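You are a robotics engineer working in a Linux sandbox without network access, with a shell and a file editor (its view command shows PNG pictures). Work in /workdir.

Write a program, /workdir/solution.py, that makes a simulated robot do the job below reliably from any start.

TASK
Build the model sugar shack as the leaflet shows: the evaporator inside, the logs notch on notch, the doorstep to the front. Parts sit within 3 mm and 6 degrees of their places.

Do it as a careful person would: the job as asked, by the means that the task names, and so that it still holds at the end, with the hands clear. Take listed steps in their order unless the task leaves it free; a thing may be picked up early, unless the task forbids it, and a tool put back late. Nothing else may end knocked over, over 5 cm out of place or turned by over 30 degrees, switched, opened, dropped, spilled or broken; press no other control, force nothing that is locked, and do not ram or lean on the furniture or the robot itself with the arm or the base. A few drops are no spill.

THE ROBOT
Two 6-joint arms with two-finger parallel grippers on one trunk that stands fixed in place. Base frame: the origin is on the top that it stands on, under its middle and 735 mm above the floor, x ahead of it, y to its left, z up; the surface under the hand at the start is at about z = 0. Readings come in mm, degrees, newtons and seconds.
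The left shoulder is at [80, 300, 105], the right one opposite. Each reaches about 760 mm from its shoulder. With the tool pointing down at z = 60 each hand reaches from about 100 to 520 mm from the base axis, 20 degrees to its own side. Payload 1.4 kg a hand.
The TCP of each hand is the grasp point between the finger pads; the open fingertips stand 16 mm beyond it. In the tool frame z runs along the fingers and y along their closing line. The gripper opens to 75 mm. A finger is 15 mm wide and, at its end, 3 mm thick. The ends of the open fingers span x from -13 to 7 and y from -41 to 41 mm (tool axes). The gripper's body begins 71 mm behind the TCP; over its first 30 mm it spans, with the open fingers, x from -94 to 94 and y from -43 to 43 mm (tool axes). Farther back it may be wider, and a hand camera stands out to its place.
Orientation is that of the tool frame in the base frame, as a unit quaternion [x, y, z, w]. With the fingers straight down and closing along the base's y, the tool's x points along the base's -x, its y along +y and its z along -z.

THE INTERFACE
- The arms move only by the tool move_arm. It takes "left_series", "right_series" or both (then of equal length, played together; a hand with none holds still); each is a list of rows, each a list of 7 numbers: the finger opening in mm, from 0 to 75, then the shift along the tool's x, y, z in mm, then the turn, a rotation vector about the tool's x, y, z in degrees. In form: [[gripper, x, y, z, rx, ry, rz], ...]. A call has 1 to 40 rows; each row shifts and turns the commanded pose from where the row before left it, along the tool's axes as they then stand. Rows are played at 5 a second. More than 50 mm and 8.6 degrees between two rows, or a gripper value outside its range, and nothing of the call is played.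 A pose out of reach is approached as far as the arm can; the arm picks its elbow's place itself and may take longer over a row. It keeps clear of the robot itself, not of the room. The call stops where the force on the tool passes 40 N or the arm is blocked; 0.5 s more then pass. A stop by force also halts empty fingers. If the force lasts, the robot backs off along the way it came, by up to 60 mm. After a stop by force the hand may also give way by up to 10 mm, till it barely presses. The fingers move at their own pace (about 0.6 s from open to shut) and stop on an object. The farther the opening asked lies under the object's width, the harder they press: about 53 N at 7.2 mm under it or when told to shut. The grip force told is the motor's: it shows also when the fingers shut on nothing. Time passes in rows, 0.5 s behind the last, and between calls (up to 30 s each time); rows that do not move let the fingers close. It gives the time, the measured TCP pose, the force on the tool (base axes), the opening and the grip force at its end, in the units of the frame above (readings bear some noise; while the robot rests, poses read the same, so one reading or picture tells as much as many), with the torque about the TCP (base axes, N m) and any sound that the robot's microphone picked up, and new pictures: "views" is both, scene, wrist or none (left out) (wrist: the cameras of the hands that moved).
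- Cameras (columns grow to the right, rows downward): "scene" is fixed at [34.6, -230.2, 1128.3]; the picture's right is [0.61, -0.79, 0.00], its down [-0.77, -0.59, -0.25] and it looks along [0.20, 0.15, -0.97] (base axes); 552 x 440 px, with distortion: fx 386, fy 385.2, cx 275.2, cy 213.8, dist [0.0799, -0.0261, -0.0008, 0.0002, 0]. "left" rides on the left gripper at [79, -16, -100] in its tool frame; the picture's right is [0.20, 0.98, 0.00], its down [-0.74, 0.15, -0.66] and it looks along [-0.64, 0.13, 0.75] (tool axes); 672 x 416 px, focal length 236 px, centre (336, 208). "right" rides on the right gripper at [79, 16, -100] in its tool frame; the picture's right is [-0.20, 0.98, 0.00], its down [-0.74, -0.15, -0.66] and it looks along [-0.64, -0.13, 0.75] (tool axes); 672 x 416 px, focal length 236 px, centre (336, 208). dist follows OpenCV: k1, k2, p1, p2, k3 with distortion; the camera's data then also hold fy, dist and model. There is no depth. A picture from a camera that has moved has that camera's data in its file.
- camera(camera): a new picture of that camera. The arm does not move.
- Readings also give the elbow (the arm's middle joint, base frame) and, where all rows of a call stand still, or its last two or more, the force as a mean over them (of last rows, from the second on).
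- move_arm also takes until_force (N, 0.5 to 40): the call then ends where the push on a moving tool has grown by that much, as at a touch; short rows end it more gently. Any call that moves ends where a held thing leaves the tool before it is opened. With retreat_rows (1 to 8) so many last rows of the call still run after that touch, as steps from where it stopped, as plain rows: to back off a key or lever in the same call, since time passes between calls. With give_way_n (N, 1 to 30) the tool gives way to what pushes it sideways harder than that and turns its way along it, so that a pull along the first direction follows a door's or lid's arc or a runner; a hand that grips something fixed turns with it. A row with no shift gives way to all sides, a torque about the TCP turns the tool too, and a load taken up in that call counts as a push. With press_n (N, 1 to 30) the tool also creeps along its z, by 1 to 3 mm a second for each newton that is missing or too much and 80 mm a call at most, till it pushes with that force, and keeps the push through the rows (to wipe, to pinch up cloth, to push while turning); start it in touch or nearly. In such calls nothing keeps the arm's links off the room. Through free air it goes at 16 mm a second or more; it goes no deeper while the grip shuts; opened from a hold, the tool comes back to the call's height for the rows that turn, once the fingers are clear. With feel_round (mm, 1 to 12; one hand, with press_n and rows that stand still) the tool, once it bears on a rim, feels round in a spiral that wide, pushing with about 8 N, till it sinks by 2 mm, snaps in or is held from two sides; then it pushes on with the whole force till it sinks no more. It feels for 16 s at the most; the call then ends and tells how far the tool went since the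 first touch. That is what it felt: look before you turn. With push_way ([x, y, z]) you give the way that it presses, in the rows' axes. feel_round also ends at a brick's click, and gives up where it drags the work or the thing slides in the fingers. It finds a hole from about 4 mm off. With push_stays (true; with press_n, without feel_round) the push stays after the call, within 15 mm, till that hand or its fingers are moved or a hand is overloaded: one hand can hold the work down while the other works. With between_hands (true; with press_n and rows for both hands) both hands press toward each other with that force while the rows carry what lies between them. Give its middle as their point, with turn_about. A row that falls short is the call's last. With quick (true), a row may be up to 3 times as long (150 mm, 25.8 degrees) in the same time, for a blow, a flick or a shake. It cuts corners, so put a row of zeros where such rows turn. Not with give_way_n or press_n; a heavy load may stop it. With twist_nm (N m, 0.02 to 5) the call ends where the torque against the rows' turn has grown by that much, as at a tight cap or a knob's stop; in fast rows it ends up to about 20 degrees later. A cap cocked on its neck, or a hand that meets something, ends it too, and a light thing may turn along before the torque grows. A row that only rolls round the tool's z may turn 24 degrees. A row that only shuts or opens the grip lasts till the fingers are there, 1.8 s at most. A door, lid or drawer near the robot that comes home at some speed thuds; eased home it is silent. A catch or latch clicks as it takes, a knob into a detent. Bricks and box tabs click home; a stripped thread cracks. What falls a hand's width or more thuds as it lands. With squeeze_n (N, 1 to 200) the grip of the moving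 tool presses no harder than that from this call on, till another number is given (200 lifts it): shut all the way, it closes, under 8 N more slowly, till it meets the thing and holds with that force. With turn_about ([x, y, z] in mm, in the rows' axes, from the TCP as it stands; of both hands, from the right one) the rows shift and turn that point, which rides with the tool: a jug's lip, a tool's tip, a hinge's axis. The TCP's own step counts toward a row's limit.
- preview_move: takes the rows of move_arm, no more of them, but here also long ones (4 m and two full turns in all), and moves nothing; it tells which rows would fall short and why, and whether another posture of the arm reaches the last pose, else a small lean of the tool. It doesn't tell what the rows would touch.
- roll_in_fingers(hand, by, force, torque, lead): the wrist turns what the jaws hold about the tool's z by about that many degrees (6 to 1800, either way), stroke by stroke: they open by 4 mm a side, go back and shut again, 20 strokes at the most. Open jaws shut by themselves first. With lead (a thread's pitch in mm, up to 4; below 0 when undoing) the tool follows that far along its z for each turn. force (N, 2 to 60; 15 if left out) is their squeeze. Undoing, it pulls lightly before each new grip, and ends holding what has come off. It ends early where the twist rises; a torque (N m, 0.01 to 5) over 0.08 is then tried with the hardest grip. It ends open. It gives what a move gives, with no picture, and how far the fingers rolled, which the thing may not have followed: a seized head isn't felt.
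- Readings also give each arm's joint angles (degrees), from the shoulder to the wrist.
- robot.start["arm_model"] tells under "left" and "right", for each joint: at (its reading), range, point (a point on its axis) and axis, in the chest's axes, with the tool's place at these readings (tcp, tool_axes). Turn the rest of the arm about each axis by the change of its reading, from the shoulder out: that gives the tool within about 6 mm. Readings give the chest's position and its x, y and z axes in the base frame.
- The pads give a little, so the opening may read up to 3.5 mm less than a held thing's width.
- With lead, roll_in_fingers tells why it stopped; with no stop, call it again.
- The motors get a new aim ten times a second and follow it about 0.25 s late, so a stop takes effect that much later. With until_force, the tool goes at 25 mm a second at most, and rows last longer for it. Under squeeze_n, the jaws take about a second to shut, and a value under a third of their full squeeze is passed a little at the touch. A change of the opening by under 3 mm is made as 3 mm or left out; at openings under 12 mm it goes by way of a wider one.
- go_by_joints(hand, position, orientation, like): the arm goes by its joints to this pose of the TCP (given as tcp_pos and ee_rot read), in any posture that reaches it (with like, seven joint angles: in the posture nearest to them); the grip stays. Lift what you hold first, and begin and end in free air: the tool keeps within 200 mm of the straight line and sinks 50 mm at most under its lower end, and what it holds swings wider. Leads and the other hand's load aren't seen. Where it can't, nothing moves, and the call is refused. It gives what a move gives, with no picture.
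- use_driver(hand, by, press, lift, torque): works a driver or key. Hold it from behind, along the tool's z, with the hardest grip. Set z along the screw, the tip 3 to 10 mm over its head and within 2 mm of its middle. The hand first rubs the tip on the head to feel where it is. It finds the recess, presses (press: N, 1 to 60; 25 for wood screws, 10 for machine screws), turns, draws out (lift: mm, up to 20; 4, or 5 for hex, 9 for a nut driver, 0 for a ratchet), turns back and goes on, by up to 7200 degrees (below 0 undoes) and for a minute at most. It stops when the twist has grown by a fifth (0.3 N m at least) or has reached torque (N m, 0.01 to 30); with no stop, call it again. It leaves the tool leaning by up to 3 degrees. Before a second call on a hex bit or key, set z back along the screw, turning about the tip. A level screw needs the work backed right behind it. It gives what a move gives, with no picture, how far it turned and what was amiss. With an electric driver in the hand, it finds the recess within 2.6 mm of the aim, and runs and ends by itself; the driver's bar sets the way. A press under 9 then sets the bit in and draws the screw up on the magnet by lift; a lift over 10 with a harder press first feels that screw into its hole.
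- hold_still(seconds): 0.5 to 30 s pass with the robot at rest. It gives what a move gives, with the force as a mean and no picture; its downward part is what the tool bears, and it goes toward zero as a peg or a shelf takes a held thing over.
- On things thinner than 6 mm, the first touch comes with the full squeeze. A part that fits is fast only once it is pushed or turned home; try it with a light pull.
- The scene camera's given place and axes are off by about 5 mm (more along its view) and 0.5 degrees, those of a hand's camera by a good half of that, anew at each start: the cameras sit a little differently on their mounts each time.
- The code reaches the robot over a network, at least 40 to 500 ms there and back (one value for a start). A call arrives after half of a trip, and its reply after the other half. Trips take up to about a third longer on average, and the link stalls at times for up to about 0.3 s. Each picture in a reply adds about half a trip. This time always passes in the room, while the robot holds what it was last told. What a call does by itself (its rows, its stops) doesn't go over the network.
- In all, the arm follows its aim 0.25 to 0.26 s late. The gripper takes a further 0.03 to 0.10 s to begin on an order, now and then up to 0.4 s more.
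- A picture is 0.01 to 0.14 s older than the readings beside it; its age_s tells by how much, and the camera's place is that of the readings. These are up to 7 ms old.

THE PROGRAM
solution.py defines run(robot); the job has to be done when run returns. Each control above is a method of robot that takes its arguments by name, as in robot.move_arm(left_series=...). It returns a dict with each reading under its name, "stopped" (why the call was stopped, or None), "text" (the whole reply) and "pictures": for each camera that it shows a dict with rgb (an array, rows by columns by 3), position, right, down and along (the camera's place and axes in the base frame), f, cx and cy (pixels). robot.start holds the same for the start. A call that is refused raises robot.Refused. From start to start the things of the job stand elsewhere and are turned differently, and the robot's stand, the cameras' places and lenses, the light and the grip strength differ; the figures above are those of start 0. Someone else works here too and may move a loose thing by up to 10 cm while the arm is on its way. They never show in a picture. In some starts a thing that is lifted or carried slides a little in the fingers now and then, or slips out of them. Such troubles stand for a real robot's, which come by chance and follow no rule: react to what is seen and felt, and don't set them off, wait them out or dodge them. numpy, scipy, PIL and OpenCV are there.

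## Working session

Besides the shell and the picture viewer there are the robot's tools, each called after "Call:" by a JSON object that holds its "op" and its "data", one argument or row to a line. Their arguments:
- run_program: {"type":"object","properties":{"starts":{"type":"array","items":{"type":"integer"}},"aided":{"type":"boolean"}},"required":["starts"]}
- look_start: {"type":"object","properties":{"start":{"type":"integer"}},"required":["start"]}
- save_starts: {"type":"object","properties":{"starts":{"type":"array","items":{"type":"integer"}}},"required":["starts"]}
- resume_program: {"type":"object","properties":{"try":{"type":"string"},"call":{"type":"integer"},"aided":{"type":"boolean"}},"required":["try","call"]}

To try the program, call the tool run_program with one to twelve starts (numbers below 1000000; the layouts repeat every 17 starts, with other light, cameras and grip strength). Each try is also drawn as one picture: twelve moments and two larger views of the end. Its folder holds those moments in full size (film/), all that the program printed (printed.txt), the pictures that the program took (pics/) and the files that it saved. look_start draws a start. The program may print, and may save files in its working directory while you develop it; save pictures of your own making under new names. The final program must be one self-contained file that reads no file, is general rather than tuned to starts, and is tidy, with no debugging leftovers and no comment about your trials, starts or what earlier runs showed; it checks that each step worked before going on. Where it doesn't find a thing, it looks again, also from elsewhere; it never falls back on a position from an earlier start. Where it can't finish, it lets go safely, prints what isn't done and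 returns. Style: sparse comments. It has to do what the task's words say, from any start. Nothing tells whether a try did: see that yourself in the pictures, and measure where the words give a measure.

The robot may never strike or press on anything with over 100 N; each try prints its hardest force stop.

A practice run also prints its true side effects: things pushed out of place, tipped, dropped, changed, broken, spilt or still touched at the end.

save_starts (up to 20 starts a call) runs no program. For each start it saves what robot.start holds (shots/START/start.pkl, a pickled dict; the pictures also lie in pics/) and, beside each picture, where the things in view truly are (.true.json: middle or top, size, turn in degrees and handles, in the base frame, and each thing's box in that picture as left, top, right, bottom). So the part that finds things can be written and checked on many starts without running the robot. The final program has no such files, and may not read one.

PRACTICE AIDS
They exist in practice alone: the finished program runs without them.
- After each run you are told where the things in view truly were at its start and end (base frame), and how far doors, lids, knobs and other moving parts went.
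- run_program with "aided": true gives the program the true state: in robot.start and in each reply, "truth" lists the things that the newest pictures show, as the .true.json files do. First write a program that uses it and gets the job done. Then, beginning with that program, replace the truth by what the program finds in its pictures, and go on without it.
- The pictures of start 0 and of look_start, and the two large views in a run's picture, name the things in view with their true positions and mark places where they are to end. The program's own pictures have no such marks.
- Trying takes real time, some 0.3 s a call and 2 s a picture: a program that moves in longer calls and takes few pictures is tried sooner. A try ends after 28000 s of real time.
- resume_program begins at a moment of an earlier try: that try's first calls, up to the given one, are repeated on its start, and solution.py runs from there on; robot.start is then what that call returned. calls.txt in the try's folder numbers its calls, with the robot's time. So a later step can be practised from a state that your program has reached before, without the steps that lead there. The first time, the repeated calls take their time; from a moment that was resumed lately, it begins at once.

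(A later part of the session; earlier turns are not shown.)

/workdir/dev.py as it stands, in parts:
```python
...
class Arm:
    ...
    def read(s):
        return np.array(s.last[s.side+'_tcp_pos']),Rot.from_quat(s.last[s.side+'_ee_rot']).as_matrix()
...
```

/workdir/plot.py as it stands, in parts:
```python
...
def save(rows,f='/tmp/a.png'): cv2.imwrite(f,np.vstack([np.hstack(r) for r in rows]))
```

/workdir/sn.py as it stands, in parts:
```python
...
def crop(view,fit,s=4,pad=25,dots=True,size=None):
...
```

```bash
cd /workdir && sed -n 389,470p runs/033_start129/trace.txt | grep -v "nudge\|travel\|base shift" | cut -c1-190 | head -48; echo ......; sed -n 956,1060p runs/033_start129/trace.txt | grep -v "nudge\|travel\|base shift" | cut -c1-190 | head -52; grep "SEATS" runs/033_start129/trace.txt | sed -n 4,11p
```

```text
STEP 5 long log t251 call 225
 PLAN long log left cost 0.9 at [372. 259.   9.] grasp [-24.   0.  14.] w 18 18.0 tilt 10 spot None cpu 0.5
  grip 38.0 -> 38.0 0
  PIC 313_left.png off 3 mm 0 deg 
  look #46 left call 229 shift [-1.58 -0.63 -2.93 -0.05  0.12 -0.37] lon0.91 lon0.92 lon0.98 lon0.91 lon0.97 sho0.97 + [] - [] ? []
  grip 8 -> 17 0
  PIC 324_left.png off 2 mm 0 deg 
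       held fit m0.94 n180 px0.00 tool-axes shift [-0.54  0.13  0.08 -0.27 -0.53  0.17] belief shift [-0.4   0.11  0.03 -0.18 -0.34  0.13]
       held fit m0.94 n180 px0.00 tool-axes shift [-0.92  0.21  0.74 -0.17 -1.17  0.27] belief shift [-0.4   0.11  0.03 -0.18 -0.34  0.13]
       held fit m0.92 n185 px0.00 tool-axes shift [-1.85  0.25  1.   -0.27 -0.69  0.2 ] belief shift [-0.4   0.11  0.03 -0.18 -0.34  0.13]
  look #47 left call 240 shift [ 0.05  0.12 -1.34 -0.16  0.09 -0.06] lon0.91 lon0.98 lon0.91 lon0.97 sho0.93 lon0.94 + [] - [] ? []
 PUT call 240
  PIC 329_left.png off 3 mm 1 deg 
       held fit m0.92 n181 px0.45 tool-axes shift [-0.17 -0.14 -0.16 -0.02 -0.12 -0.17] belief shift [-0.32 -0.08 -0.04  0.   -0.27 -0.11]
       held fit m0.91 n181 px0.40 tool-axes shift [-0.46 -0.06  0.2  -0.   -0.46 -0.09] belief shift [-0.32 -0.08 -0.04  0.   -0.27 -0.11]
       held fit m0.91 n182 px0.59 tool-axes shift [ 0.67 -0.31 -1.16  0.08  0.13 -0.26] belief shift [-0.32 -0.08 -0.04  0.   -0.27 -0.11]
  look #48 left call 244 shift [-1.9   1.14 -2.18 -0.01  0.33  0.78] roo0.96 gab1.00 lon1.00 lon0.92 + [] - [] ? []
  PIC 335_left.png off 2 mm 0 deg 
       held fit m0.91 n181 px0.17 tool-axes shift [ 0.3  -0.16 -0.55  0.06  0.29 -0.14] belief shift [0. 0. 0. 0. 0. 0.]
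       held fit m0.86 n180 px0.19 tool-axes shift [ 0.12 -0.19 -0.69  0.09  0.58 -0.16] belief shift [0. 0. 0. 0. 0. 0.]
       held fit m0.95 n166 px0.60 tool-axes shift [ 1.34 -0.5  -2.47  0.19  1.56 -0.41] belief shift [0. 0. 0. 0. 0. 0.]
  look #49 left call 250 shift [-0.85  0.96 -2.37  0.09  0.15 -0.  ] roo0.93 gab0.94 lon1.00 lon0.99 + [] - [] ? []
  felt -0.2 err [ 0.42 -0.7  -0.24 -0.08 -0.03 -0.13]
  PIC 349_left.png off 0 mm 0 deg 
       held fit m0.90 n179 px0.16 tool-axes shift [-0.21 -0.06  0.05 -0.02  0.07 -0.09] belief shift [ 1.59 -0.72 -4.44  0.25  3.49 -0.7 ]
       held fit m0.92 n184 px0.61 tool-axes shift [-1.41  0.02  0.57 -0.02  0.45 -0.12] belief shift [ 1.59 -0.72 -4.44  0.25  3.49 -0.7 ]
       held fit m0.94 n167 px1.84 tool-axes shift [ 1.94 -1.15 -5.31  0.37  4.18 -0.92] belief shift [ 1.59 -0.72 -4.44  0.25  3.49 -0.7 ]
  look #50 left call 264 shift [-0.52 -0.11 -0.53 -0.12  0.08  0.04] roo0.95 gab0.94 lon0.98 lon0.94 + [] - [] ? []
  LOWER False err [-0.08 -0.46  8.26] [ 2.36  0.97 -3.24  0.64]
  PIC 352_left.png off 1 mm 0 deg 
       held fit m0.95 n169 px0.21 tool-axes shift [ 0.4  -0.49 -1.18  0.13  0.91 -0.32] belief shift [ 1.02 -0.45 -2.31  0.24  1.55 -0.33]
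       held fit m0.87 n175 px0.89 tool-axes shift [-0.29  0.33  2.16 -0.23 -2.1   0.33] belief shift [ 1.02 -0.45 -2.31  0.24  1.55 -0.33]
       held fit m0.97 n174 px0.53 tool-axes shift [ 1.27 -0.75 -2.87  0.4   1.92 -0.44] belief shift [ 1.02 -0.45 -2.31  0.24  1.55 -0.33]
  look #51 left call 267 shift [ 0.05 -0.72  0.17  0.03  0.07  0.  ] roo0.94 gab0.99 lon0.99 lon0.97 + [] - [] ? []
  felt -0.5 err [ 0.27 -0.28 -0.55  0.01  0.05 -0.05]
  PIC 362_left.png off 11 mm 2 deg 
       held fit m0.93 n167 px0.14 tool-axes shift [ 0.11 -0.17 -0.03 -0.03  0.   -0.02] belief shift [0. 0. 0. 0. 0. 0.]
       held fit m0.93 n167 px0.19 tool-axes shift [ 0.08 -0.11  0.26 -0.02 -0.2  -0.02] belief shift [0. 0. 0. 0. 0. 0.]
......
STEP 9 long log t595 call 553
 PLAN long log left cost 0.6 at [196. 246.   9.] grasp [-24.   0.  14.] w 18 18.0 tilt 10 spot None cpu 0.3
  grip 38.0 -> 38.0 0
  PIC 663_left.png off 4 mm 1 deg 
  look #94 left call 557 shift [-2.26  0.03 -4.22 -0.09  0.52 -0.08] lon0.85 + [] - [] ? []
  grip 8 -> 17 0
  PIC 672_left.png off 2 mm 0 deg 
       held fit m0.90 n184 px0.00 tool-axes shift [-0.74  0.12 -0.83 -0.2  -0.61 -0.09] belief shift [-0.59  0.1  -0.71 -0.17 -0.35 -0.09]
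       held fit m0.93 n183 px0.00 tool-axes shift [-0.65  0.09 -0.96 -0.15 -1.27  0.02] belief shift [-0.59  0.1  -0.71 -0.17 -0.35 -0.09]
       held fit m0.90 n187 px0.00 tool-axes shift [-1.4   0.13 -0.8  -0.24 -0.85 -0.05] belief shift [-0.59  0.1  -0.71 -0.17 -0.35 -0.09]
  look #95 left call 569 shift [-1.82 -0.36 -2.2  -0.12  0.3  -0.06] sho0.86 lon0.90 + [] - [] ? []
 PUT call 569
  PIC 676_left.png off 4 mm 0 deg 
       held fit m0.94 n183 px0.20 tool-axes shift [-0.21 -0.02 -0.7   0.05 -0.02 -0.07] belief shift [0. 0. 0. 0. 0. 0.]
       held fit m0.95 n183 px0.39 tool-axes shift [-0.   -0.17 -1.66  0.05  0.54 -0.15] belief shift [0. 0. 0. 0. 0. 0.]
       held fit m0.96 n183 px0.47 tool-axes shift [ 0.   -0.25 -2.13  0.02  1.08 -0.26] belief shift [0. 0. 0. 0. 0. 0.]
  look #96 left call 573 shift [-2.17 -1.23 -2.5   0.02  0.34 -0.38] roo0.93 gab1.00 + [] - [] ? []
  PIC 680_left.png off 2 mm 0 deg 
       held fit m0.93 n183 px0.20 tool-axes shift [-0.27  0.04 -0.54 -0.03 -0.09 -0.05] belief shift [0. 0. 0. 0. 0. 0.]
       held fit m0.94 n182 px0.37 tool-axes shift [-0.05 -0.07 -1.32 -0.04  0.21 -0.11] belief shift [0. 0. 0. 0. 0. 0.]
       held fit m0.92 n182 px0.40 tool-axes shift [ 0.65 -0.17 -1.75 -0.08  0.1  -0.1 ] belief shift [0. 0. 0. 0. 0. 0.]
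  look #97 left call 578 shift [-0.56 -0.65 -1.75  0.12 -0.06  0.23] roo0.94 gab1.00 + [] - [] ? []
  felt 0.7 err [ 0.58 -0.27  0.49 -0.15 -0.19  0.14]
  PIC 692_left.png off 3 mm 0 deg 
       held fit m0.85 n182 px0.20 tool-axes shift [-0.17 -0.03 -0.75 -0.04  0.05 -0.08] belief shift [ 1.7  -0.4  -3.67  0.21  1.48 -0.29]
       held fit m0.90 n182 px0.58 tool-axes shift [ 0.51 -0.38 -2.74  0.2   1.4  -0.3 ] belief shift [ 1.7  -0.4  -3.67  0.21  1.48 -0.29]
       held fit m0.94 n168 px1.03 tool-axes shift [ 1.97 -0.67 -4.26  0.33  1.89 -0.4 ] belief shift [ 1.7  -0.4  -3.67  0.21  1.48 -0.29]
  look #98 left call 587 shift [-1.16  0.57 -2.78  0.22 -0.09  0.11] roo0.93 gab1.00 lon0.94 + [] - [] ? []
  LOWER False err [0.08 0.73 4.08] [ 0.99  0.67 -1.63  0.56]
  PIC 695_left.png off 1 mm 0 deg 
       held fit m0.92 n179 px0.34 tool-axes shift [-0.12  0.01  0.49 -0.19 -0.53  0.07] belief shift [0. 0. 0. 0. 0. 0.]
       held fit m0.92 n180 px0.42 tool-axes shift [-0.27  0.11  1.06 -0.16 -1.08  0.12] belief shift [0. 0. 0. 0. 0. 0.]
       held fit m0.92 n180 px0.48 tool-axes shift [-0.23  0.15  1.32 -0.26 -1.41  0.18] belief shift [0. 0. 0. 0. 0. 0.]
  look #99 left call 590 shift [-1.1   0.02 -0.41  0.36 -0.11  0.12] roo0.95 gab0.99 + [] - [] ? []
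  felt 0.7 err [ 0.25 -0.93  0.6  -0.26 -0.09  0.1 ]
  PIC 709_left.png off 1 mm 1 deg 
       held fit m0.83 n178 px0.34 tool-axes shift [ 0.37 -0.47 -1.09  0.17  0.79 -0.23] belief shift [ 0.6  -0.49 -2.62  0.06  2.25 -0.47]
       held fit m0.86 n178 px0.34 tool-axes shift [ 0.49 -0.49 -1.64  0.21  1.33 -0.35] belief shift [ 0.6  -0.49 -2.62  0.06  2.25 -0.47]
       held fit m0.95 n166 px0.94 tool-axes shift [ 0.82 -0.8  -3.27  0.05  2.77 -0.65] belief shift [ 0.6  -0.49 -2.62  0.06  2.25 -0.47]
  look #100 left call 598 shift [ 0.08  1.13  0.08  0.52 -0.62  0.32] roo0.92 gab1.00 lon0.95 + [] - [] ? []
  LOWER False err [0.13 0.43 7.64] [ 2.4   0.92 -2.86  0.88]
  PIC 712_left.png off 1 mm 0 deg 
       held fit m0.72 n170 px0.26 tool-axes shift [ 0.03 -0.16  0.04  0.02 -0.14  0.13] belief shift [0. 0. 0. 0. 0. 0.]
       held fit m0.91 n167 px0.22 tool-axes shift [ 0.22 -0.43 -1.31  0.12  1.14 -0.29] belief shift [0. 0. 0. 0. 0. 0.]
       held fit m0.92 n172 px0.50 tool-axes shift [ 1.06 -0.69 -2.39  0.31  1.49 -0.28] belief shift [0. 0. 0. 0. 0. 0.]
  look #101 left call 601 shift [-1.05 -0.16 -1.18  0.4  -0.14  0.01] roo0.89 gab0.97 + [] - [] ? []
  felt 0.4 err [ 0.23 -0.61  0.27 -0.11 -0.09 -0.06]
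  PIC 722_left.png off 4 mm 1 deg 
       held fit m0.90 n157 px0.12 tool-axes shift [ 0.51 -0.33 -0.56 -0.13  0.21 -0.1 ] belief shift [0. 0. 0. 0. 0. 0.]
       held fit m0.88 n163 px0.06 tool-axes shift [ 0.13 -0.24 -0.42 -0.07  0.42 -0.16] belief shift [0. 0. 0. 0. 0. 0.]
       held fit m0.89 n161 px0.12 tool-axes shift [ 0.27 -0.4  -1.05 -0.11  0.89 -0.2 ] belief shift [0. 0. 0. 0. 0. 0.]
  look #102 left call 611 shift [ 1.36  0.79  3.88 -0.03 -1.07  0.64] roo0.93 gab0.97 + [] - [] ? []
  SEATS 0:0.2,-0.2,-0.7 1:0.8,1.0,-0.6 2:1.2,-0.6,-0.3 3:0.4,0.1,-0.2
  SEATS 1:0.7,1.1,-0.8 2:0.6,0.2,-0.3 3:0.2,0.1,-0.3 4:0.7,-0.0,-0.3
  SEATS 2:0.4,0.1,-0.2 3:-0.0,0.9,0.0 4:0.7,0.3,-0.2 5:1.0,0.2,-0.4
  SEATS 3:0.2,0.9,-0.1 4:0.6,0.4,-0.2 5:1.0,0.4,-0.4 6:0.2,-0.7,-0.3
  SEATS 4:0.7,-0.0,-0.3 5:0.9,0.1,-0.3 6:0.7,-0.7,-0.2 7:0.3,-1.0,-0.4
  SEATS 5:1.1,-0.4,-0.1 6:0.6,-0.5,-0.2 7:0.2,-1.1,-0.3 8:0.9,-0.8,-0.3
  SEATS 6:-0.2,0.3,-0.0 7:0.1,1.8,-0.1 8:0.3,0.3,-0.3 9:0.7,0.8,-0.3
  SEATS 7:0.1,1.6,-0.2 8:0.5,0.5,-0.3 9:1.0,0.6,-0.4 10:0.6,-0.9,-0.3
```

```bash
cd /workdir && cmp solution.py sol_031.py && echo same && wc -l solution.py && python3 -c "import ast;ast.parse(open('solution.py').read());print('ok')" && grep -nE "open\(|pickle|imwrite|truth|np\.save|np\.load" solution.py | head; grep -c "#" solution.py; ls runs | tail -14
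```

```text
same
2223 solution.py
ok
19
030_start124
030_start126
033_start119
033_start123
033_start125
033_start126
033_start127
033_start128
033_start129
033_start132
033_start137
033_start139
033_start141
033_start143
```

```bash
cd /workdir && grep -nE "#|\"\"\"" solution.py | cut -c1-170 | head -150
```

```text
1:"""Builds the model sugar shack: finds the parts with the hand cameras and sets them in the leaflet's order."""
13:# ---------------------------------------------------------------- poses (4 x 4, mm, degrees)
30:    """Rotation matrices about the x, y or z axis (0, 1, 2) for an array of angles."""
41:    """The least turn that takes direction a to direction b."""
77:    """Distance and angle between two poses."""
87:    """Covariance of a pose from its standard deviations along the given axes."""
92:# ---------------------------------------------------------------- shapes
117:    """A union of convex solids (corner points, material), with outlines drawn on upward faces."""
149:        """Depth and face of each ray's first hit (inf for a miss)."""
160:        """How far points are outside the shape (a lower bound; below zero inside)."""
166:        """Points spread over the surface, with their normals (as long as their share of area) and materials."""
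182:        """Points along the edges and on the faces."""
189:    """The table and bodies (shape, pose) on it."""
197:        """The room, up to most, that each set of balls has."""
210:# ---------------------------------------------------------------- the kit
215:FINGER = [(TIP, -6, 3), (-10, -27, 7.5), (-32, -45, 17), (-50, -62, 24), (-62, -92, 25)]  # z, far x, thickness
222:    """A kind of part. A pinch is (middle, closing axis, width, depths of the fingertips past the middle, cost).
224:    A bulky part is best held on the camera's side, where it hides the least."""
242:        """Tool poses for a pinch. Out of level reach the hand picks askew, and the part tips into the pads."""
260:        """The directions that can point down as it lies on the table, upright first."""
268:        """Just above the table and stood up from lying as at T, all but for a share of the lean that topples it."""
275:        """The nearest pose in which it lies on the table; a log may have rolled by any angle."""
300:    """How far a log has rolled from lying with its notches up and down."""
305:    """How far the outline of a log draws in at its notch at x, for each roll; the eye is in its unrolled frame."""
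375:    """A part's seat, how deep it goes into what holds it, and the side from which it comes.
377:    Holders are earlier steps on which it rests at two bearings, with some slack."""
385:        """Its seat, drawn toward where the holders have come to lie."""
397:    """The parts in the leaflet's order, with their seats on the base; its front is -y."""
409:# ---------------------------------------------------------------- colours
411:# Per material, blobs of log(red / green), log(green / blue) and log(green), each less the table's:
412:# share, mean, standard deviations, correlations.
442:LIKELY, SURE = .8, .92  # shares of a thing's edges that the picture bears out
448:    """Log densities of every colour bin for each material; the last stands for mirrors and what is unknown."""
470:# ---------------------------------------------------------------- pictures
478:    """A picture with its optics. Poses handed to it are in the camera's frame."""
495:        """The table's colour, against which all others are taken."""
524:        """Log odds that the pixels show the material rather than the other."""
529:        """The picture's part that the bodies cover."""
550:        """Those of the others that may overlap the bodies in the picture."""
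556:        """Depth, body, material and normal seen at the pixels."""
572:        """Pixels that parts (kind, pose) should show, their share of the whole, and the mean odds of the colours."""
589:        """Points on the bodies' visible edges, with their outward normals and the materials on both sides."""
625:        """How much each place along the edge points' normals looks like that edge, in half-pixel steps."""
640:        """Move bodies, given relative to a frame, as one onto their edges in the picture.
642:        The prior is the covariance of the frame's error along its own axes."""
679:        """Fit parts (kind, pose relative to T) to the picture; None if they are hardly in view."""
694:        """Log odds of each roll of a log, from its outline at the notches. The side toward its shadow counts less."""
711:        """Poses at which the free pixels show this kind's colours with bare table in front, best first."""
765:    """Points on the table round a lying shape, and their outward directions."""
787:    """Search the pose shift under which most edge points land on edges, narrowing a cloud of guesses."""
805:# ---------------------------------------------------------------- estimating poses
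808:    """One Kalman filter over the errors of the arms, the cameras and the things."""
829:        """The member's error becomes J times all errors, plus noise."""
835:        """Take in a measurement, given as its information and that times its residual."""
846:    """An uncertain pose relative to a parent (None for the table); its error is taken along its own axes."""
864:        """Its pose in the other's frame, and that pose's Jacobian."""
879:        """Learn that its pose in the other's frame is near T."""
885:# ---------------------------------------------------------------- the arms
888:    """Room that the robot itself wants round its own parts. Some of it is dared when nothing else is left."""
895:FINGER_OUTLINE = [(15.1, -5.2, -.1, 2.9), (-11.3, -30.1, 1.1, 7.6), (-50, -61.9, 3, 23.7)]  # z, far x, inner, outer y
915:    """Something did not go as planned."""
919:    """A part does not go into its place as it is held."""
944:    """The fingers as their own camera sees them, and the parts of the hand behind them."""
960:    """An arm's nominal kinematics, for arrays of joint angles. In its plane, a place is height + 1j * radius."""
975:        """Joint readings as angles of the chain, and the other way round."""
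983:        """Places of the shoulder, the elbow and the two wrist joints."""
1009:        """Roughly what the arm's weight puts on each joint, in N m."""
1017:        """How far each posture's points are from the shoulder and the upper arm."""
1024:        """Degrees to the nearest joint limit or awkward posture."""
1031:    """An arm with its hand and camera. Its joints have offsets, sag and play, which are learnt from pictures."""
1052:        """Joint angles from their readings, refined by the finer reading of the TCP."""
1086:        """What the model leaves unexplained is renewed as the joints move."""
1105:        """The room that the arm, the hand and points carried by it have in each posture."""
1114:        """Take in the reply to a move, and make sure that the arm and its load have arrived."""
1138:        """Command the joints through these angles, a row each."""
1144:        """Give the motors exactly these angles, close to where they stand."""
1159:        """Move through these joint angles, easing off at each so that no corner is cut."""
1171:        """One closed-loop step of the joints toward the goal, against their friction."""
1182:        """How far the fingertips, or the corners of the held thing, are from where tool pose T would put them."""
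1188:        """How much higher any corner of the held thing is than tool pose T would put it."""
1198:        """Move along the poses tool(height), in steps that are the shorter the lower it is."""
1219:# ---------------------------------------------------------------- planning moves
1229:    """Joint angles to pass on the way to the goal, as low and direct as keeps a margin; None if there is no way."""
1277:    """Random postures with the hand above this height, and how well the camera sees each spot from them."""
1292:TAKING, LEAVING = np.array([20, 15, 11]), np.array([18, 11, 6])  # how much wider than a part the fingers may stand
1293:SPARE = 1.5  # degrees that a plan keeps from the joints' limits, beyond what carrying it out needs
1298:    """The direction nearest to straight up in which open fingers slide off a part."""
1304:    """Offsets of a carried part from its place: straight up, then aside as well."""
1309:    """How awkward each tool pose is for the arm and its camera (inf if it is out of reach, with degrees to spare)."""
1323:    """Index of the first height from which the arm can travel freely, and the least room up to there."""
1330:    """How a hand gets to and from a part at T, empty and laden, with the most room."""
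1367:    """What each grip costs each arm at one end of a carry. The room round a grip is checked only when asked.
1369:    The places are (pose, the thing that lies there or None), and obstacles(arm, thing) tells what else is near."""
1399:    """A cheap grip under the limit that serves at both sites, or None. It grows less choosy as it goes on."""
1413:# ---------------------------------------------------------------- what is where
1415:SEATED = 3.3  # mm that any end of a part may seem to lie off its seat
1419:    """The table's axes, in the frame T."""
1424:    """Covariance of a pose that is only free to slide and turn on the table."""
1435:    """A part that has been seen: on the table, in a hand or on the base."""
1444:        """Have it lie at about T: on the table, or perched on other things."""
1465:        """Take in evidence of how a log has rolled; returns the turn to the likeliest roll."""
1492:        """The thing and what is built on it."""
1524:        """All else that may be in a picture, in its camera's frame."""
1536:        """Learn from the fingers how the camera sits on the hand."""
1544:        """Take a fit in as a measurement; False if it is too far from what is believed."""
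1571:        """Fit a thing to the picture from where it is believed to be."""
1576:        """The best fit of something on the table from a rough pose, or from one that looks nearly the same."""
1591:        """Fit a log that seems to lie on the table at T as resting on the things under it, if there are any."""
1607:        """Judge how far a log has rolled, and fit it again if that is news."""
1616:        """Measure the base and each part on it by itself, starting from the fit of the whole."""
1628:        """Follow a known thing in a picture, and come to doubt it if it is not there."""
1655:        """Good fits of a kind in what the hiders leave of the picture, and whether it is perched in them."""
1670:        """Look for things in what the sure ones leave of the picture. Shaky ones yield to what fits better."""
1689:        """Follow the known things in a picture, and look for new ones of the given kinds and for those amiss."""
1712:        """What has been found so far lies as it was laid out."""
1723:        """The pads have closed on a thing, which has come to lie flat between them."""
1731:        """Fit a thing with ever more freedom, as long as that explains the picture clearly better."""
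1740:        """Learn how a thing lies in the fingers, at first and whenever it has slid."""
1765:        """A thing has fallen, and may lie any way up."""
1770:        """How far a part on the base lies off its seat: inf if it is gone, None if the picture does not tell."""
1784:        """Whether a part lies in its seat. One that was felt to go in need not show."""
1792:# ---------------------------------------------------------------- the job
1798:RETRIES = np.array([0, 0, 1, -1, 1j, -1j, 2, -2]) * 1.2  # offsets along and across the line of sight
1815:        """What the arm has to keep clear of while the other one is parked."""
1848:        """A look that does not trust the joints' readings, which a touch falsifies."""
1862:        """Look over the table from above, and again from other places, till these kinds are complete."""
1894:        """A pose for a thing on bare table between the arms, in each of these attitudes."""
1904:        """Look at a log from its sides till it is clear how far it has rolled."""
1928:        """A grip that brings a part to its place, or else to a spot on the table from where it is better taken."""
1940:            """The best grip to a spot in one of the attitudes; onward(spot, limit) tells what the rest costs."""
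2019:        """Lower the held part into its seat on a frame (None for the table) and let it go."""
2079:        """Let the held part down in short steps, till it is there or held up."""
2089:        """Put what the hand holds on the table."""
2102:        """Put the held part in its place; True if it sits there, be it after slipping out just above it."""
2116:        """One attempt at a step; True once its part is seated."""
2132:        """After trouble: get clear, find what is amiss, and set down a part that keeps making trouble."""
2167:        """Look the house over with each hand; returns the steps whose parts, of those outside, have been moved."""
2182:        """As a last resort, lower the held part where it is till something bears it."""
2192:        """Set down what is held and take the hands away."""
```

Call:
{"op": "run_program", "data": {
  "starts": [130,131,133,134,135,138,146],
  "aided": false
}}

```text
start 130: the program ran to its end; ended at 1645 s after 1031 calls; force stops 0; side effects: none; picture: runs/035_start130/film.png
truly, at the start (base frame, mm): model base middle [345.0, 69.0, 15.0], turned -99.0 degrees; short log middle [284.0, 415.0, 9.0], turned 3.0 degrees; short log middle [461.0, 427.0, 9.0], turned -3.0 degrees; long log middle [160.0, 313.0, 9.0], turned -78.0 degrees; long log middle [263.0, 303.0, 9.0], turned -93.0 degrees; short log middle [277.0, 471.0, 9.0], turned 9.0 degrees; short log middle [435.0, 469.0, 9.0], turned 5.0 degrees; long log middle [314.0, 282.0, 9.0], turned -80.0 degrees; long log middle [362.0, 298.0, 9.0], turned -90.0 degrees; short log middle [232.0, 554.0, 9.0], turned 8.0 degrees; short log middle [423.0, 548.0, 9.0], turned -12.0 degrees; long log middle [410.0, 285.0, 9.0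], turned -90.0 degrees; long log middle [459.0, 286.0, 9.0], turned -96.0 degrees; gable middle [394.0, -341.0, 24.0], turned 176.0 degrees; gable middle [142.0, -101.0, 24.0], turned -5.0 degrees; red roof middle [414.0, -143.0, 33.0], turned -88.0 degrees
truly, at the end (base frame, mm): model base middle [345.0, 69.0, 15.0], turned -99.0 degrees; short log middle [335.0, 12.0, 49.0], turned -9.0 degrees; long log middle [310.0, 71.0, 75.0], turned -99.0 degrees; long log middle [311.0, 70.0, 40.0], turned 81.0 degrees; short log middle [335.0, 12.0, 31.0], turned -9.0 degrees; short log middle [352.0, 118.0, 49.0], turned -9.0 degrees; long log middle [378.0, 60.0, 75.0], turned -99.0 degrees; long log middle [377.0, 59.0, 58.0], turned -99.0 degrees; short log middle [352.0, 118.0, 31.0], turned -9.0 degrees; short log middle [352.0, 118.0, 67.0], turned -9.0 degrees; long log middle [310.0, 70.0, 58.0], turned -99.0 degrees; long log middle [378.0, 60.0, 40.0], turned 81.0 degrees; gable middle [352.0, 118.0, 100.0], turned -99.0 degrees; red roof middle [344.0, 65.0, 111.0], turned -99.0 degrees; white cupola middle [344.0, 65.0, 151.0], turned -99.0 degrees; blue model door middle [291.0, 83.0, 42.0], turned -99.0 degrees
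the long log is not where it was
the left arm stopped: stopped (left hand): the held thing left the tool; the commanded pose is now the measured one
The sugar shack is built.

start 131: the program ran to its end; ended at 1514 s after 994 calls; force stops 0; side effects: none; picture: runs/035_start131/film.png
truly, at the start (base frame, mm): model base middle [384.0, 86.0, 15.0], turned -90.0 degrees; short log middle [274.0, 423.0, 9.0], turned -4.0 degrees; short log middle [530.0, 414.0, 9.0], turned 5.0 degrees; long log middle [162.0, 269.0, 9.0], turned -75.0 degrees; long log middle [278.0, 303.0, 9.0], turned -73.0 degrees; short log middle [272.0, 475.0, 9.0], turned 5.0 degrees; short log middle [402.0, 441.0, 9.0], turned 17.0 degrees; long log middle [364.0, 293.0, 9.0], turned -101.0 degrees; long log middle [412.0, 298.0, 9.0], turned -90.0 degrees; short log middle [245.0, 543.0, 9.0], turned -21.0 degrees; short log middle [383.0, 553.0, 9.0], turned 37.0 degrees; long log middle [463.0, 306.0, 9.0], turned -90.0 degrees; long log middle [509.0, 303.0, 9.0], turned -92.0 degrees; gable middle [321.0, -364.0, 24.0], turned 13.0 degrees; gable middle [660.0, -297.0, 24.0], turned -7.0 degrees; red roof middle [441.0, -140.0, 33.0], turned -84.0 degrees
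truly, at the end (base frame, mm): model base middle [384.0, 86.0, 15.0], turned -90.0 degrees; short log middle [384.0, 136.0, 31.0], turned 0.0 degrees; long log middle [351.0, 82.0, 75.0], turned -90.0 degrees; long log middle [350.0, 81.0, 58.0], turned -90.0 degrees; short log middle [384.0, 28.0, 49.0], turned 1.0 degrees; long log middle [418.0, 82.0, 58.0], turned 90.0 degrees; long log middle [418.0, 82.0, 40.0], turned -90.0 degrees; short log middle [384.0, 28.0, 67.0], turned 0.0 degrees; short log middle [384.0, 28.0, 31.0], turned 0.0 degrees; long log middle [350.0, 81.0, 40.0], turned 90.0 degrees; long log middle [418.0, 82.0, 75.0], turned 90.0 degrees; gable middle [385.0, 28.0, 100.0], turned 90.0 degrees; red roof middle [385.0, 82.0, 111.0], turned -90.0 degrees; white cupola middle [385.0, 81.0, 151.0], turned 90.0 degrees; blue model door middle [329.0, 90.0, 42.0], turned -90.0 degrees; model chimney middle [385.0, -2.0, 84.0], turned 90.0 degrees
The sugar shack is built.

start 133: the program ran to its end; ended at 1461 s after 1005 calls; force stops 0; side effects: none; picture: runs/035_start133/film.png
truly, at the start (base frame, mm): model base middle [382.0, -163.0, 15.0], turned 7.0 degrees; short log middle [330.0, 172.0, 9.0], turned 3.0 degrees; short log middle [472.0, 169.0, 9.0], turned -1.0 degrees; long log middle [201.0, -17.0, 9.0], turned -63.0 degrees; long log middle [299.0, 25.0, 9.0], turned -98.0 degrees; short log middle [195.0, 101.0, 9.0], turned 17.0 degrees; short log middle [453.0, 214.0, 9.0], turned 4.0 degrees; long log middle [352.0, 59.0, 9.0], turned -84.0 degrees; long log middle [408.0, 22.0, 9.0], turned -100.0 degrees; short log middle [363.0, 301.0, 9.0], turned -3.0 degrees; short log middle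 [505.0, 270.0, 9.0], turned 8.0 degrees; long log middle [462.0, 57.0, 9.0], turned -95.0 degrees; long log middle [512.0, 27.0, 9.0], turned -88.0 degrees; gable middle [455.0, -478.0, 24.0], turned 105.0 degrees; gable middle [204.0, -652.0, 24.0], turned -41.0 degrees; red roof middle [418.0, -346.0, 33.0], turned 175.0 degrees
truly, at the end (base frame, mm): model base middle [382.0, -163.0, 15.0], turned 7.0 degrees; short log middle [440.0, -157.0, 49.0], turned 97.0 degrees; short log middle [332.0, -168.0, 67.0], turned -83.0 degrees; long log middle [390.0, -196.0, 40.0], turned -174.0 degrees; long log middle [382.0, -129.0, 40.0], turned -174.0 degrees; short log middle [440.0, -156.0, 31.0], turned -83.0 degrees; short log middle [332.0, -168.0, 49.0], turned -83.0 degrees; long log middle [382.0, -128.0, 58.0], turned -174.0 degrees; long log middle [390.0, -196.0, 58.0], turned -174.0 degrees; short log middle [333.0, -168.0, 31.0], turned -83.0 degrees; long log middle [381.0, -128.0, 75.0], turned -173.0 degrees; long log middle [389.0, -196.0, 75.0], turned -173.0 degrees; gable middle [332.0, -168.0, 100.0], turned -173.0 degrees; red roof middle [385.0, -162.0, 111.0], turned -173.0 degrees; white cupola middle [385.0, -162.0, 151.0], turned -173.0 degrees; blue model door middle [386.0, -217.0, 42.0], turned 5.0 degrees
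The sugar shack is built.

start 134: the program ran to its end; ended at 1728 s after 1020 calls; force stops 0; side effects: none; picture: runs/035_start134/film.png
truly, at the start (base frame, mm): model base middle [394.0, 14.0, 15.0], turned 113.0 degrees; short log middle [320.0, 374.0, 9.0], turned 1.0 degrees; short log middle [492.0, 367.0, 9.0], turned -3.0 degrees; long log middle [214.0, 194.0, 9.0], turned -72.0 degrees; long log middle [280.0, 254.0, 9.0], turned -94.0 degrees; short log middle [282.0, 413.0, 9.0], turned 6.0 degrees; short log middle [460.0, 413.0, 9.0], turned -6.0 degrees; long log middle [356.0, 240.0, 9.0], turned -86.0 degrees; long log middle [403.0, 237.0, 9.0], turned -92.0 degrees; short log middle [301.0, 498.0, 9.0], turned 31.0 degrees; short log middle [483.0, 495.0, 9.0], turned 41.0 degrees; long log middle [464.0, 255.0, 9.0], turned -90.0 degrees; long log middle [504.0, 252.0, 9.0], turned -94.0 degrees; gable middle [352.0, -188.0, 24.0], turned 70.0 degrees; gable middle [284.0, -437.0, 24.0], turned -59.0 degrees; red roof middle [494.0, -230.0, 33.0], turned -87.0 degrees
truly, at the end (base frame, mm): model base middle [394.0, 14.0, 15.0], turned 113.0 degrees; long log middle [361.0, 5.0, 75.0], turned -68.0 degrees; short log middle [413.0, -32.0, 31.0], turned -157.0 degrees; short log middle [371.0, 67.0, 31.0], turned 22.0 degrees; long log middle [423.0, 32.0, 75.0], turned -68.0 degrees; long log middle [361.0, 5.0, 58.0], turned -67.0 degrees; short log middle [372.0, 67.0, 49.0], turned 23.0 degrees; short log middle [371.0, 68.0, 67.0], turned 23.0 degrees; long log middle [361.0, 4.0, 40.0], turned -67.0 degrees; red roof middle [393.0, 18.0, 111.0], turned -68.0 degrees; white cupola middle [393.0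, 18.0, 151.0], turned -67.0 degrees; model chimney middle [360.0, 95.0, 84.0], turned 114.0 degrees; model barrel middle [428.0, -67.0, 34.0], turned 5.0 degrees
The sugar shack is built.

start 135: the program ran to its end; ended at 1438 s after 963 calls; force stops 0; side effects: none; picture: runs/035_start135/film.png
truly, at the start (base frame, mm): model base middle [240.0, 65.0, 15.0], turned -19.0 degrees; short log middle [238.0, 419.0, 9.0], turned -6.0 degrees; short log middle [439.0, 417.0, 9.0], turned -9.0 degrees; long log middle [202.0, 300.0, 9.0], turned -77.0 degrees; long log middle [291.0, 285.0, 9.0], turned -97.0 degrees; short log middle [323.0, 469.0, 9.0], turned 7.0 degrees; short log middle [475.0, 475.0, 9.0], turned 2.0 degrees; long log middle [363.0, 284.0, 9.0], turned -98.0 degrees; long log middle [424.0, 302.0, 9.0], turned -89.0 degrees; short log middle [255.0, 533.0, 9.0], turned 20.0 degrees; short log middle [555.0, 536.0, 9.0], turned -18.0 degrees; long log middle [460.0, 293.0, 9.0], turned -89.0 degrees; long log middle [498.0, 255.0, 9.0], turned -91.0 degrees; gable middle [268.0, -291.0, 24.0], turned -96.0 degrees; gable middle [335.0, -414.0, 24.0], turned 95.0 degrees; red roof middle [457.0, -36.0, 33.0], turned -93.0 degrees
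truly, at the end (base frame, mm): model base middle [240.0, 65.0, 15.0], turned -19.0 degrees; short log middle [193.0, 82.0, 31.0], turned -109.0 degrees; long log middle [232.0, 32.0, 75.0], turned -19.0 degrees; long log middle [255.0, 96.0, 75.0], turned 161.0 degrees; short log middle [193.0, 82.0, 49.0], turned -109.0 degrees; short log middle [193.0, 82.0, 67.0], turned -109.0 degrees; red roof middle [244.0, 64.0, 111.0], turned -19.0 degrees; white cupola middle [243.0, 65.0, 151.0], turned -19.0 degrees; model chimney middle [323.0, 37.0, 84.0], turned 70.0 degrees; model barrel middle [156.0, 93.0, 34.0], turned -160.0 degrees
the roof does not lie as planned
The sugar shack is built.

start 138: the program ran to its end; ended at 1414 s after 1046 calls; force stops 0; side effects: none; picture: runs/035_start138/film.png
truly, at the start (base frame, mm): model base middle [379.0, 136.0, 15.0], turned 90.0 degrees; short log middle [251.0, 457.0, 9.0], turned -6.0 degrees; short log middle [460.0, 465.0, 9.0], turned 0.0 degrees; long log middle [198.0, 348.0, 9.0], turned -72.0 degrees; long log middle [274.0, 339.0, 9.0], turned -106.0 degrees; short log middle [293.0, 514.0, 9.0], turned -13.0 degrees; short log middle [501.0, 518.0, 9.0], turned 11.0 degrees; long log middle [353.0, 364.0, 9.0], turned -86.0 degrees; long log middle [404.0, 366.0, 9.0], turned -87.0 degrees; short log middle [325.0, 593.0, 9.0], turned 13.0 degrees; short log middle [510.0, 579.0, 9.0], turned -18.0 degrees; long log middle [449.0, 346.0, 9.0], turned -84.0 degrees; long log middle [501.0, 349.0, 9.0], turned -88.0 degrees; gable middle [449.0, -260.0, 24.0], turned 83.0 degrees; gable middle [301.0, -305.0, 24.0], turned 134.0 degrees; red roof middle [452.0, -103.0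, 33.0], turned 97.0 degrees
truly, at the end (base frame, mm): model base middle [379.0, 136.0, 15.0], turned 90.0 degrees; short log middle [379.0, 194.0, 31.0], turned 1.0 degrees; short log middle [380.0, 86.0, 49.0], turned 0.0 degrees; long log middle [345.0, 140.0, 58.0], turned 91.0 degrees; long log middle [346.0, 139.0, 40.0], turned -89.0 degrees; short log middle [380.0, 86.0, 31.0], turned 1.0 degrees; short log middle [378.0, 194.0, 67.0], turned 1.0 degrees; long log middle [413.0, 140.0, 40.0], turned -90.0 degrees; long log middle [413.0, 140.0, 58.0], turned -89.0 degrees; short log middle [379.0, 193.0, 49.0], turned 1.0 degrees; short log middle [379.0, 86.0, 67.0], turned 1.0 degrees; long log middle [345.0, 140.0, 75.0], turned -90.0 degrees; long log middle [413.0, 141.0, 75.0], turned -90.0 degrees; red roof middle [380.0, 140.0, 111.0], turned 91.0 degrees; white cupola middle [379.0, 139.0, 151.0], turned -90.0 degrees; model chimney middle [379.0, 224.0, 84.0], turned 91.0 degrees
no gable is to be found
The sugar shack is built.

start 146: the program ran to its end; ended at 1755 s after 1132 calls; force stops 0; side effects: none; picture: runs/035_start146/film.png
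truly, at the start (base frame, mm): model base middle [312.0, 46.0, 15.0], turned -162.0 degrees; short log middle [263.0, 354.0, 9.0], turned 8.0 degrees; short log middle [435.0, 374.0, 9.0], turned -4.0 degrees; long log middle [192.0, 242.0, 9.0], turned -99.0 degrees; long log middle [312.0, 245.0, 9.0], turned -86.0 degrees; short log middle [272.0, 411.0, 9.0], turned 18.0 degrees; short log middle [464.0, 424.0, 9.0], turned -5.0 degrees; long log middle [367.0, 256.0, 9.0], turned -88.0 degrees; long log middle [407.0, 261.0, 9.0], turned -87.0 degrees; short log middle [274.0, 492.0, 9.0], turned -5.0 degrees; short log middle [475.0, 470.0, 9.0], turned 3.0 degrees; long log middle [463.0, 248.0, 9.0], turned -90.0 degrees; long log middle [526.0, 198.0, 9.0], turned -96.0 degrees; gable middle [564.0, -385.0, 24.0], turned -177.0 degrees; gable middle [203.0, -367.0, 24.0], turned -14.0 degrees; red roof middle [418.0, -170.0, 33.0], turned 103.0 degrees
truly, at the end (base frame, mm): model base middle [312.0, 46.0, 15.0], turned -162.0 degrees; short log middle [360.0, 61.0, 49.0], turned -72.0 degrees; short log middle [257.0, 28.0, 49.0], turned -72.0 degrees; long log middle [318.0, 12.0, 40.0], turned 18.0 degrees; long log middle [297.0, 77.0, 58.0], turned 18.0 degrees; short log middle [359.0, 61.0, 31.0], turned -72.0 degrees; short log middle [359.0, 61.0, 67.0], turned -72.0 degrees; long log middle [318.0, 12.0, 58.0], turned -162.0 degrees; long log middle [297.0, 76.0, 40.0], turned -162.0 degrees; short log middle [256.0, 28.0, 31.0], turned -72.0 degrees; long log middle [318.0, 12.0, 75.0], turned 18.0 degrees; long log middle [297.0, 77.0, 75.0], turned 18.0 degrees; gable middle [359.0, 62.0, 100.0], turned 18.0 degrees; red roof middle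 [307.0, 45.0, 111.0], turned -162.0 degrees; white cupola middle [307.0, 44.0, 151.0], turned 18.0 degrees; model chimney middle [227.0, 19.0, 84.0], turned -162.0 degrees
the cupola is not where it was
The sugar shack is built.
```

```bash
cd /workdir && cat chk.py; cat <<'E' | python3 chk.py
130: b 345 69 -99; s 335 12 49; l 310 71 75; l 311 70 40; s 335 12 31; s 352 118 49; l 378 60 75; l 377 59 58; s 352 118 31; s 352 118 67; l 310 70 58; l 378 60 40; g 352 118 100; r 344 65 111; c 344 65 151; d 291 83 42
E
```

```text
"offsets from the seats; input lines: start: name x y z yaw; ..."
import sys,numpy as np
SE={'s':[(4+x,0,z) for x in(54,-54) for z in(31,49,67)],'l':[(4,y,z) for y in(34,-34) for z in(40,58,75.5)],'g':[(58,0,100),(-50,0,100)],'r':[(4,0,111)],'c':[(4,0,151)],'d':[(-4,-55.3,42)],'e':[(4,0,31)],'h':[(88,0,84)],'k':[(-88,0,34)]}
for l in sys.stdin:
    if ':' not in l: continue
    n,r=l.split(':');P=[x.split() for x in r.split(';')];b=np.array(P[0][1:],float);best=None
    for a in (b[-1],b[-1]+180):
        c,s=np.cos(np.radians(a)),np.sin(np.radians(a));out=[]
        for p in P[1:]:
            v=np.array(p[1:4],float)-(b[0],b[1],0);v=np.array([c*v[0]+s*v[1],-s*v[0]+c*v[1],v[2]]);d=min((v-x for x in SE[p[0]]),key=np.linalg.norm);out.append((p[0]+p[3],d))
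        t=sum(np.linalg.norm(d) for _,d in out)
        if best is None or t<best[0]: best=t,out
    print(n,'max %.1f'%max(np.linalg.norm(d) for _,d in best[1]),' '.join('%s:%.1f,%.1f'%(k,d[0],d[1]) for k,d in best[1] if np.linalg.norm(d)>1.7))
130 max 1.4 
```

View /workdir/runs/035_start135/film.png

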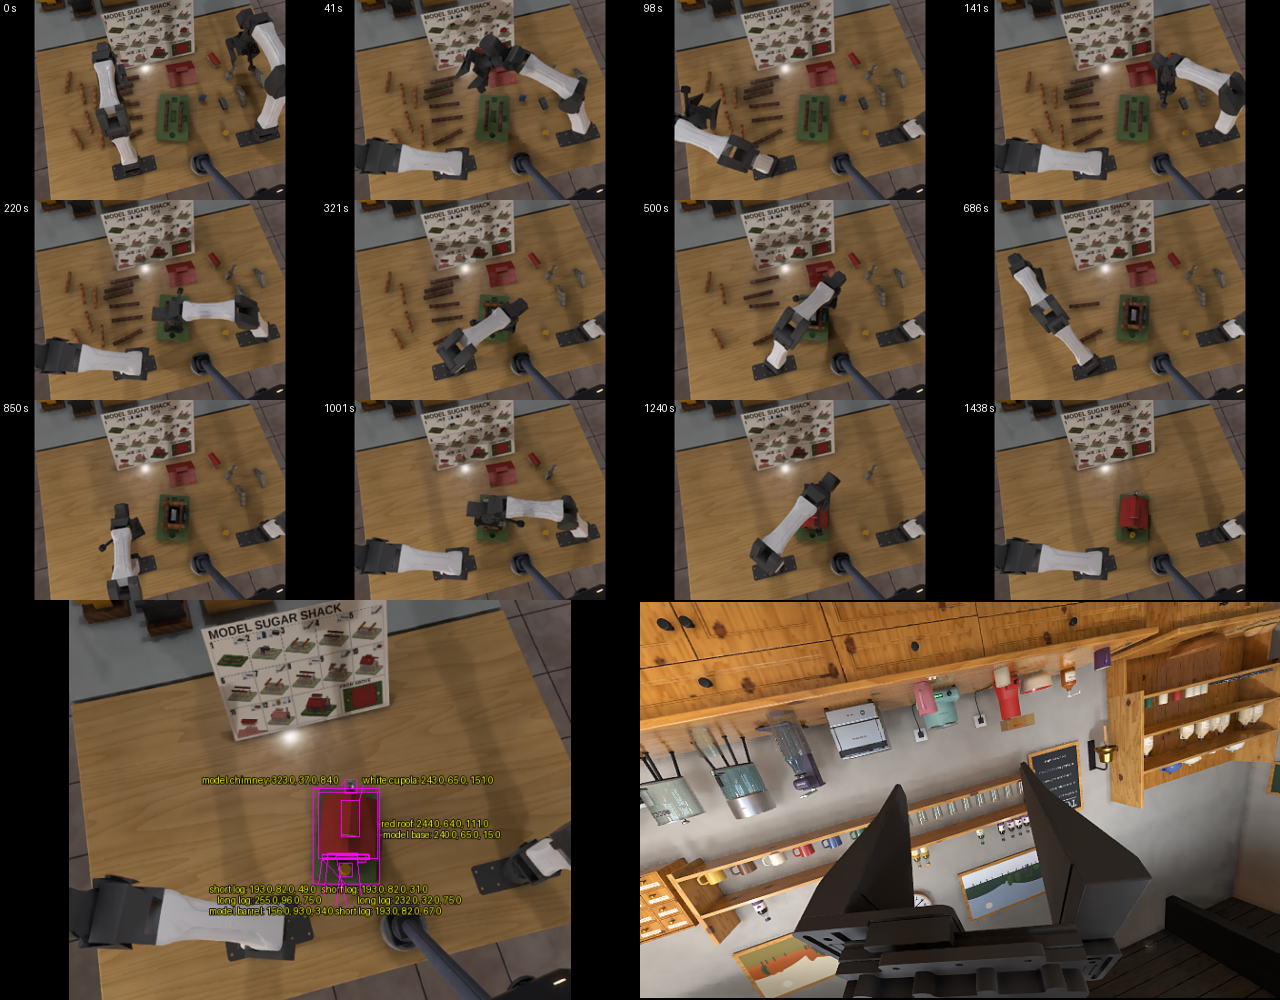

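```bash
cd /workdir && cat <<'E' | python3 chk.py
131: b 384 86 -90; s 384 136 31; l 351 82 75; l 350 81 58; s 384 28 49; l 418 82 58; l 418 82 40; s 384 28 67; s 384 28 31; l 350 81 40; l 418 82 75; g 385 28 100; r 385 82 111; c 385 81 151; d 329 90 42; h 385 -2 84
133: b 382 -163 7; s 440 -157 49; s 332 -168 67; l 390 -196 40; l 382 -129 40; s 440 -156 31; s 332 -168 49; l 382 -128 58; l 390 -196 58; s 333 -168 31; l 381 -128 75; l 389 -196 75; g 332 -168 100; r 385 -162 111; c 385 -162 151; d 386 -217 42
134: b 394 14 113; l 361 5 75; s 413 -32 31; s 371 67 31; l 423 32 75; l 361 5 58; s 372 67 49; s 371 68 67; l 361 4 40; r 393 18 111; c 393 18 151; h 360 95 84; k 428 -67 34
135: b 240 65 -19; s 193 82 31; l 232 32 75; l 255 96 75; s 193 82 49; s 193 82 67; r 244 64 111; c 243 65 151; h 323 37 84; k 156 93 34
138: b 379 136 90; s 379 194 31; s 380 86 49; l 345 140 58; l 346 139 40; s 380 86 31; s 378 194 67; l 413 140 40; l 413 140 58; s 379 193 49; s 379 86 67; l 345 140 75; l 413 141 75; r 380 140 111; c 379 139 151; h 379 224 84
146: b 312 46 -162; s 360 61 49; s 257 28 49; l 318 12 40; l 297 77 58; s 359 61 31; s 359 61 67; l 318 12 58; l 297 76 40; s 256 28 31; l 318 12 75; l 297 77 75; g 359 62 100; r 307 45 111; c 307 44 151; h 227 19 84
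E
python3 - <<'E'
from PIL import Image
import glob
ims=[]
for s in (130,131,133,134,138,146):
    im=Image.open(f'/workdir/runs/035_start{s}/film.png').convert('RGB')
    ims.append(im.crop((69,600,571,1000)))
W=Image.new('RGB',(502*3,800))
for i,im in enumerate(ims): W.paste(im,((i%3)*502,(i//3)*400))
W.save('/tmp/ends035.png')
E
```

```text
131 max 1.4 
133 max 1.8 d42:1.4,1.2
134 max 1.4 
135 max 1.5 
138 max 1.4 
146 max 1.4 
```

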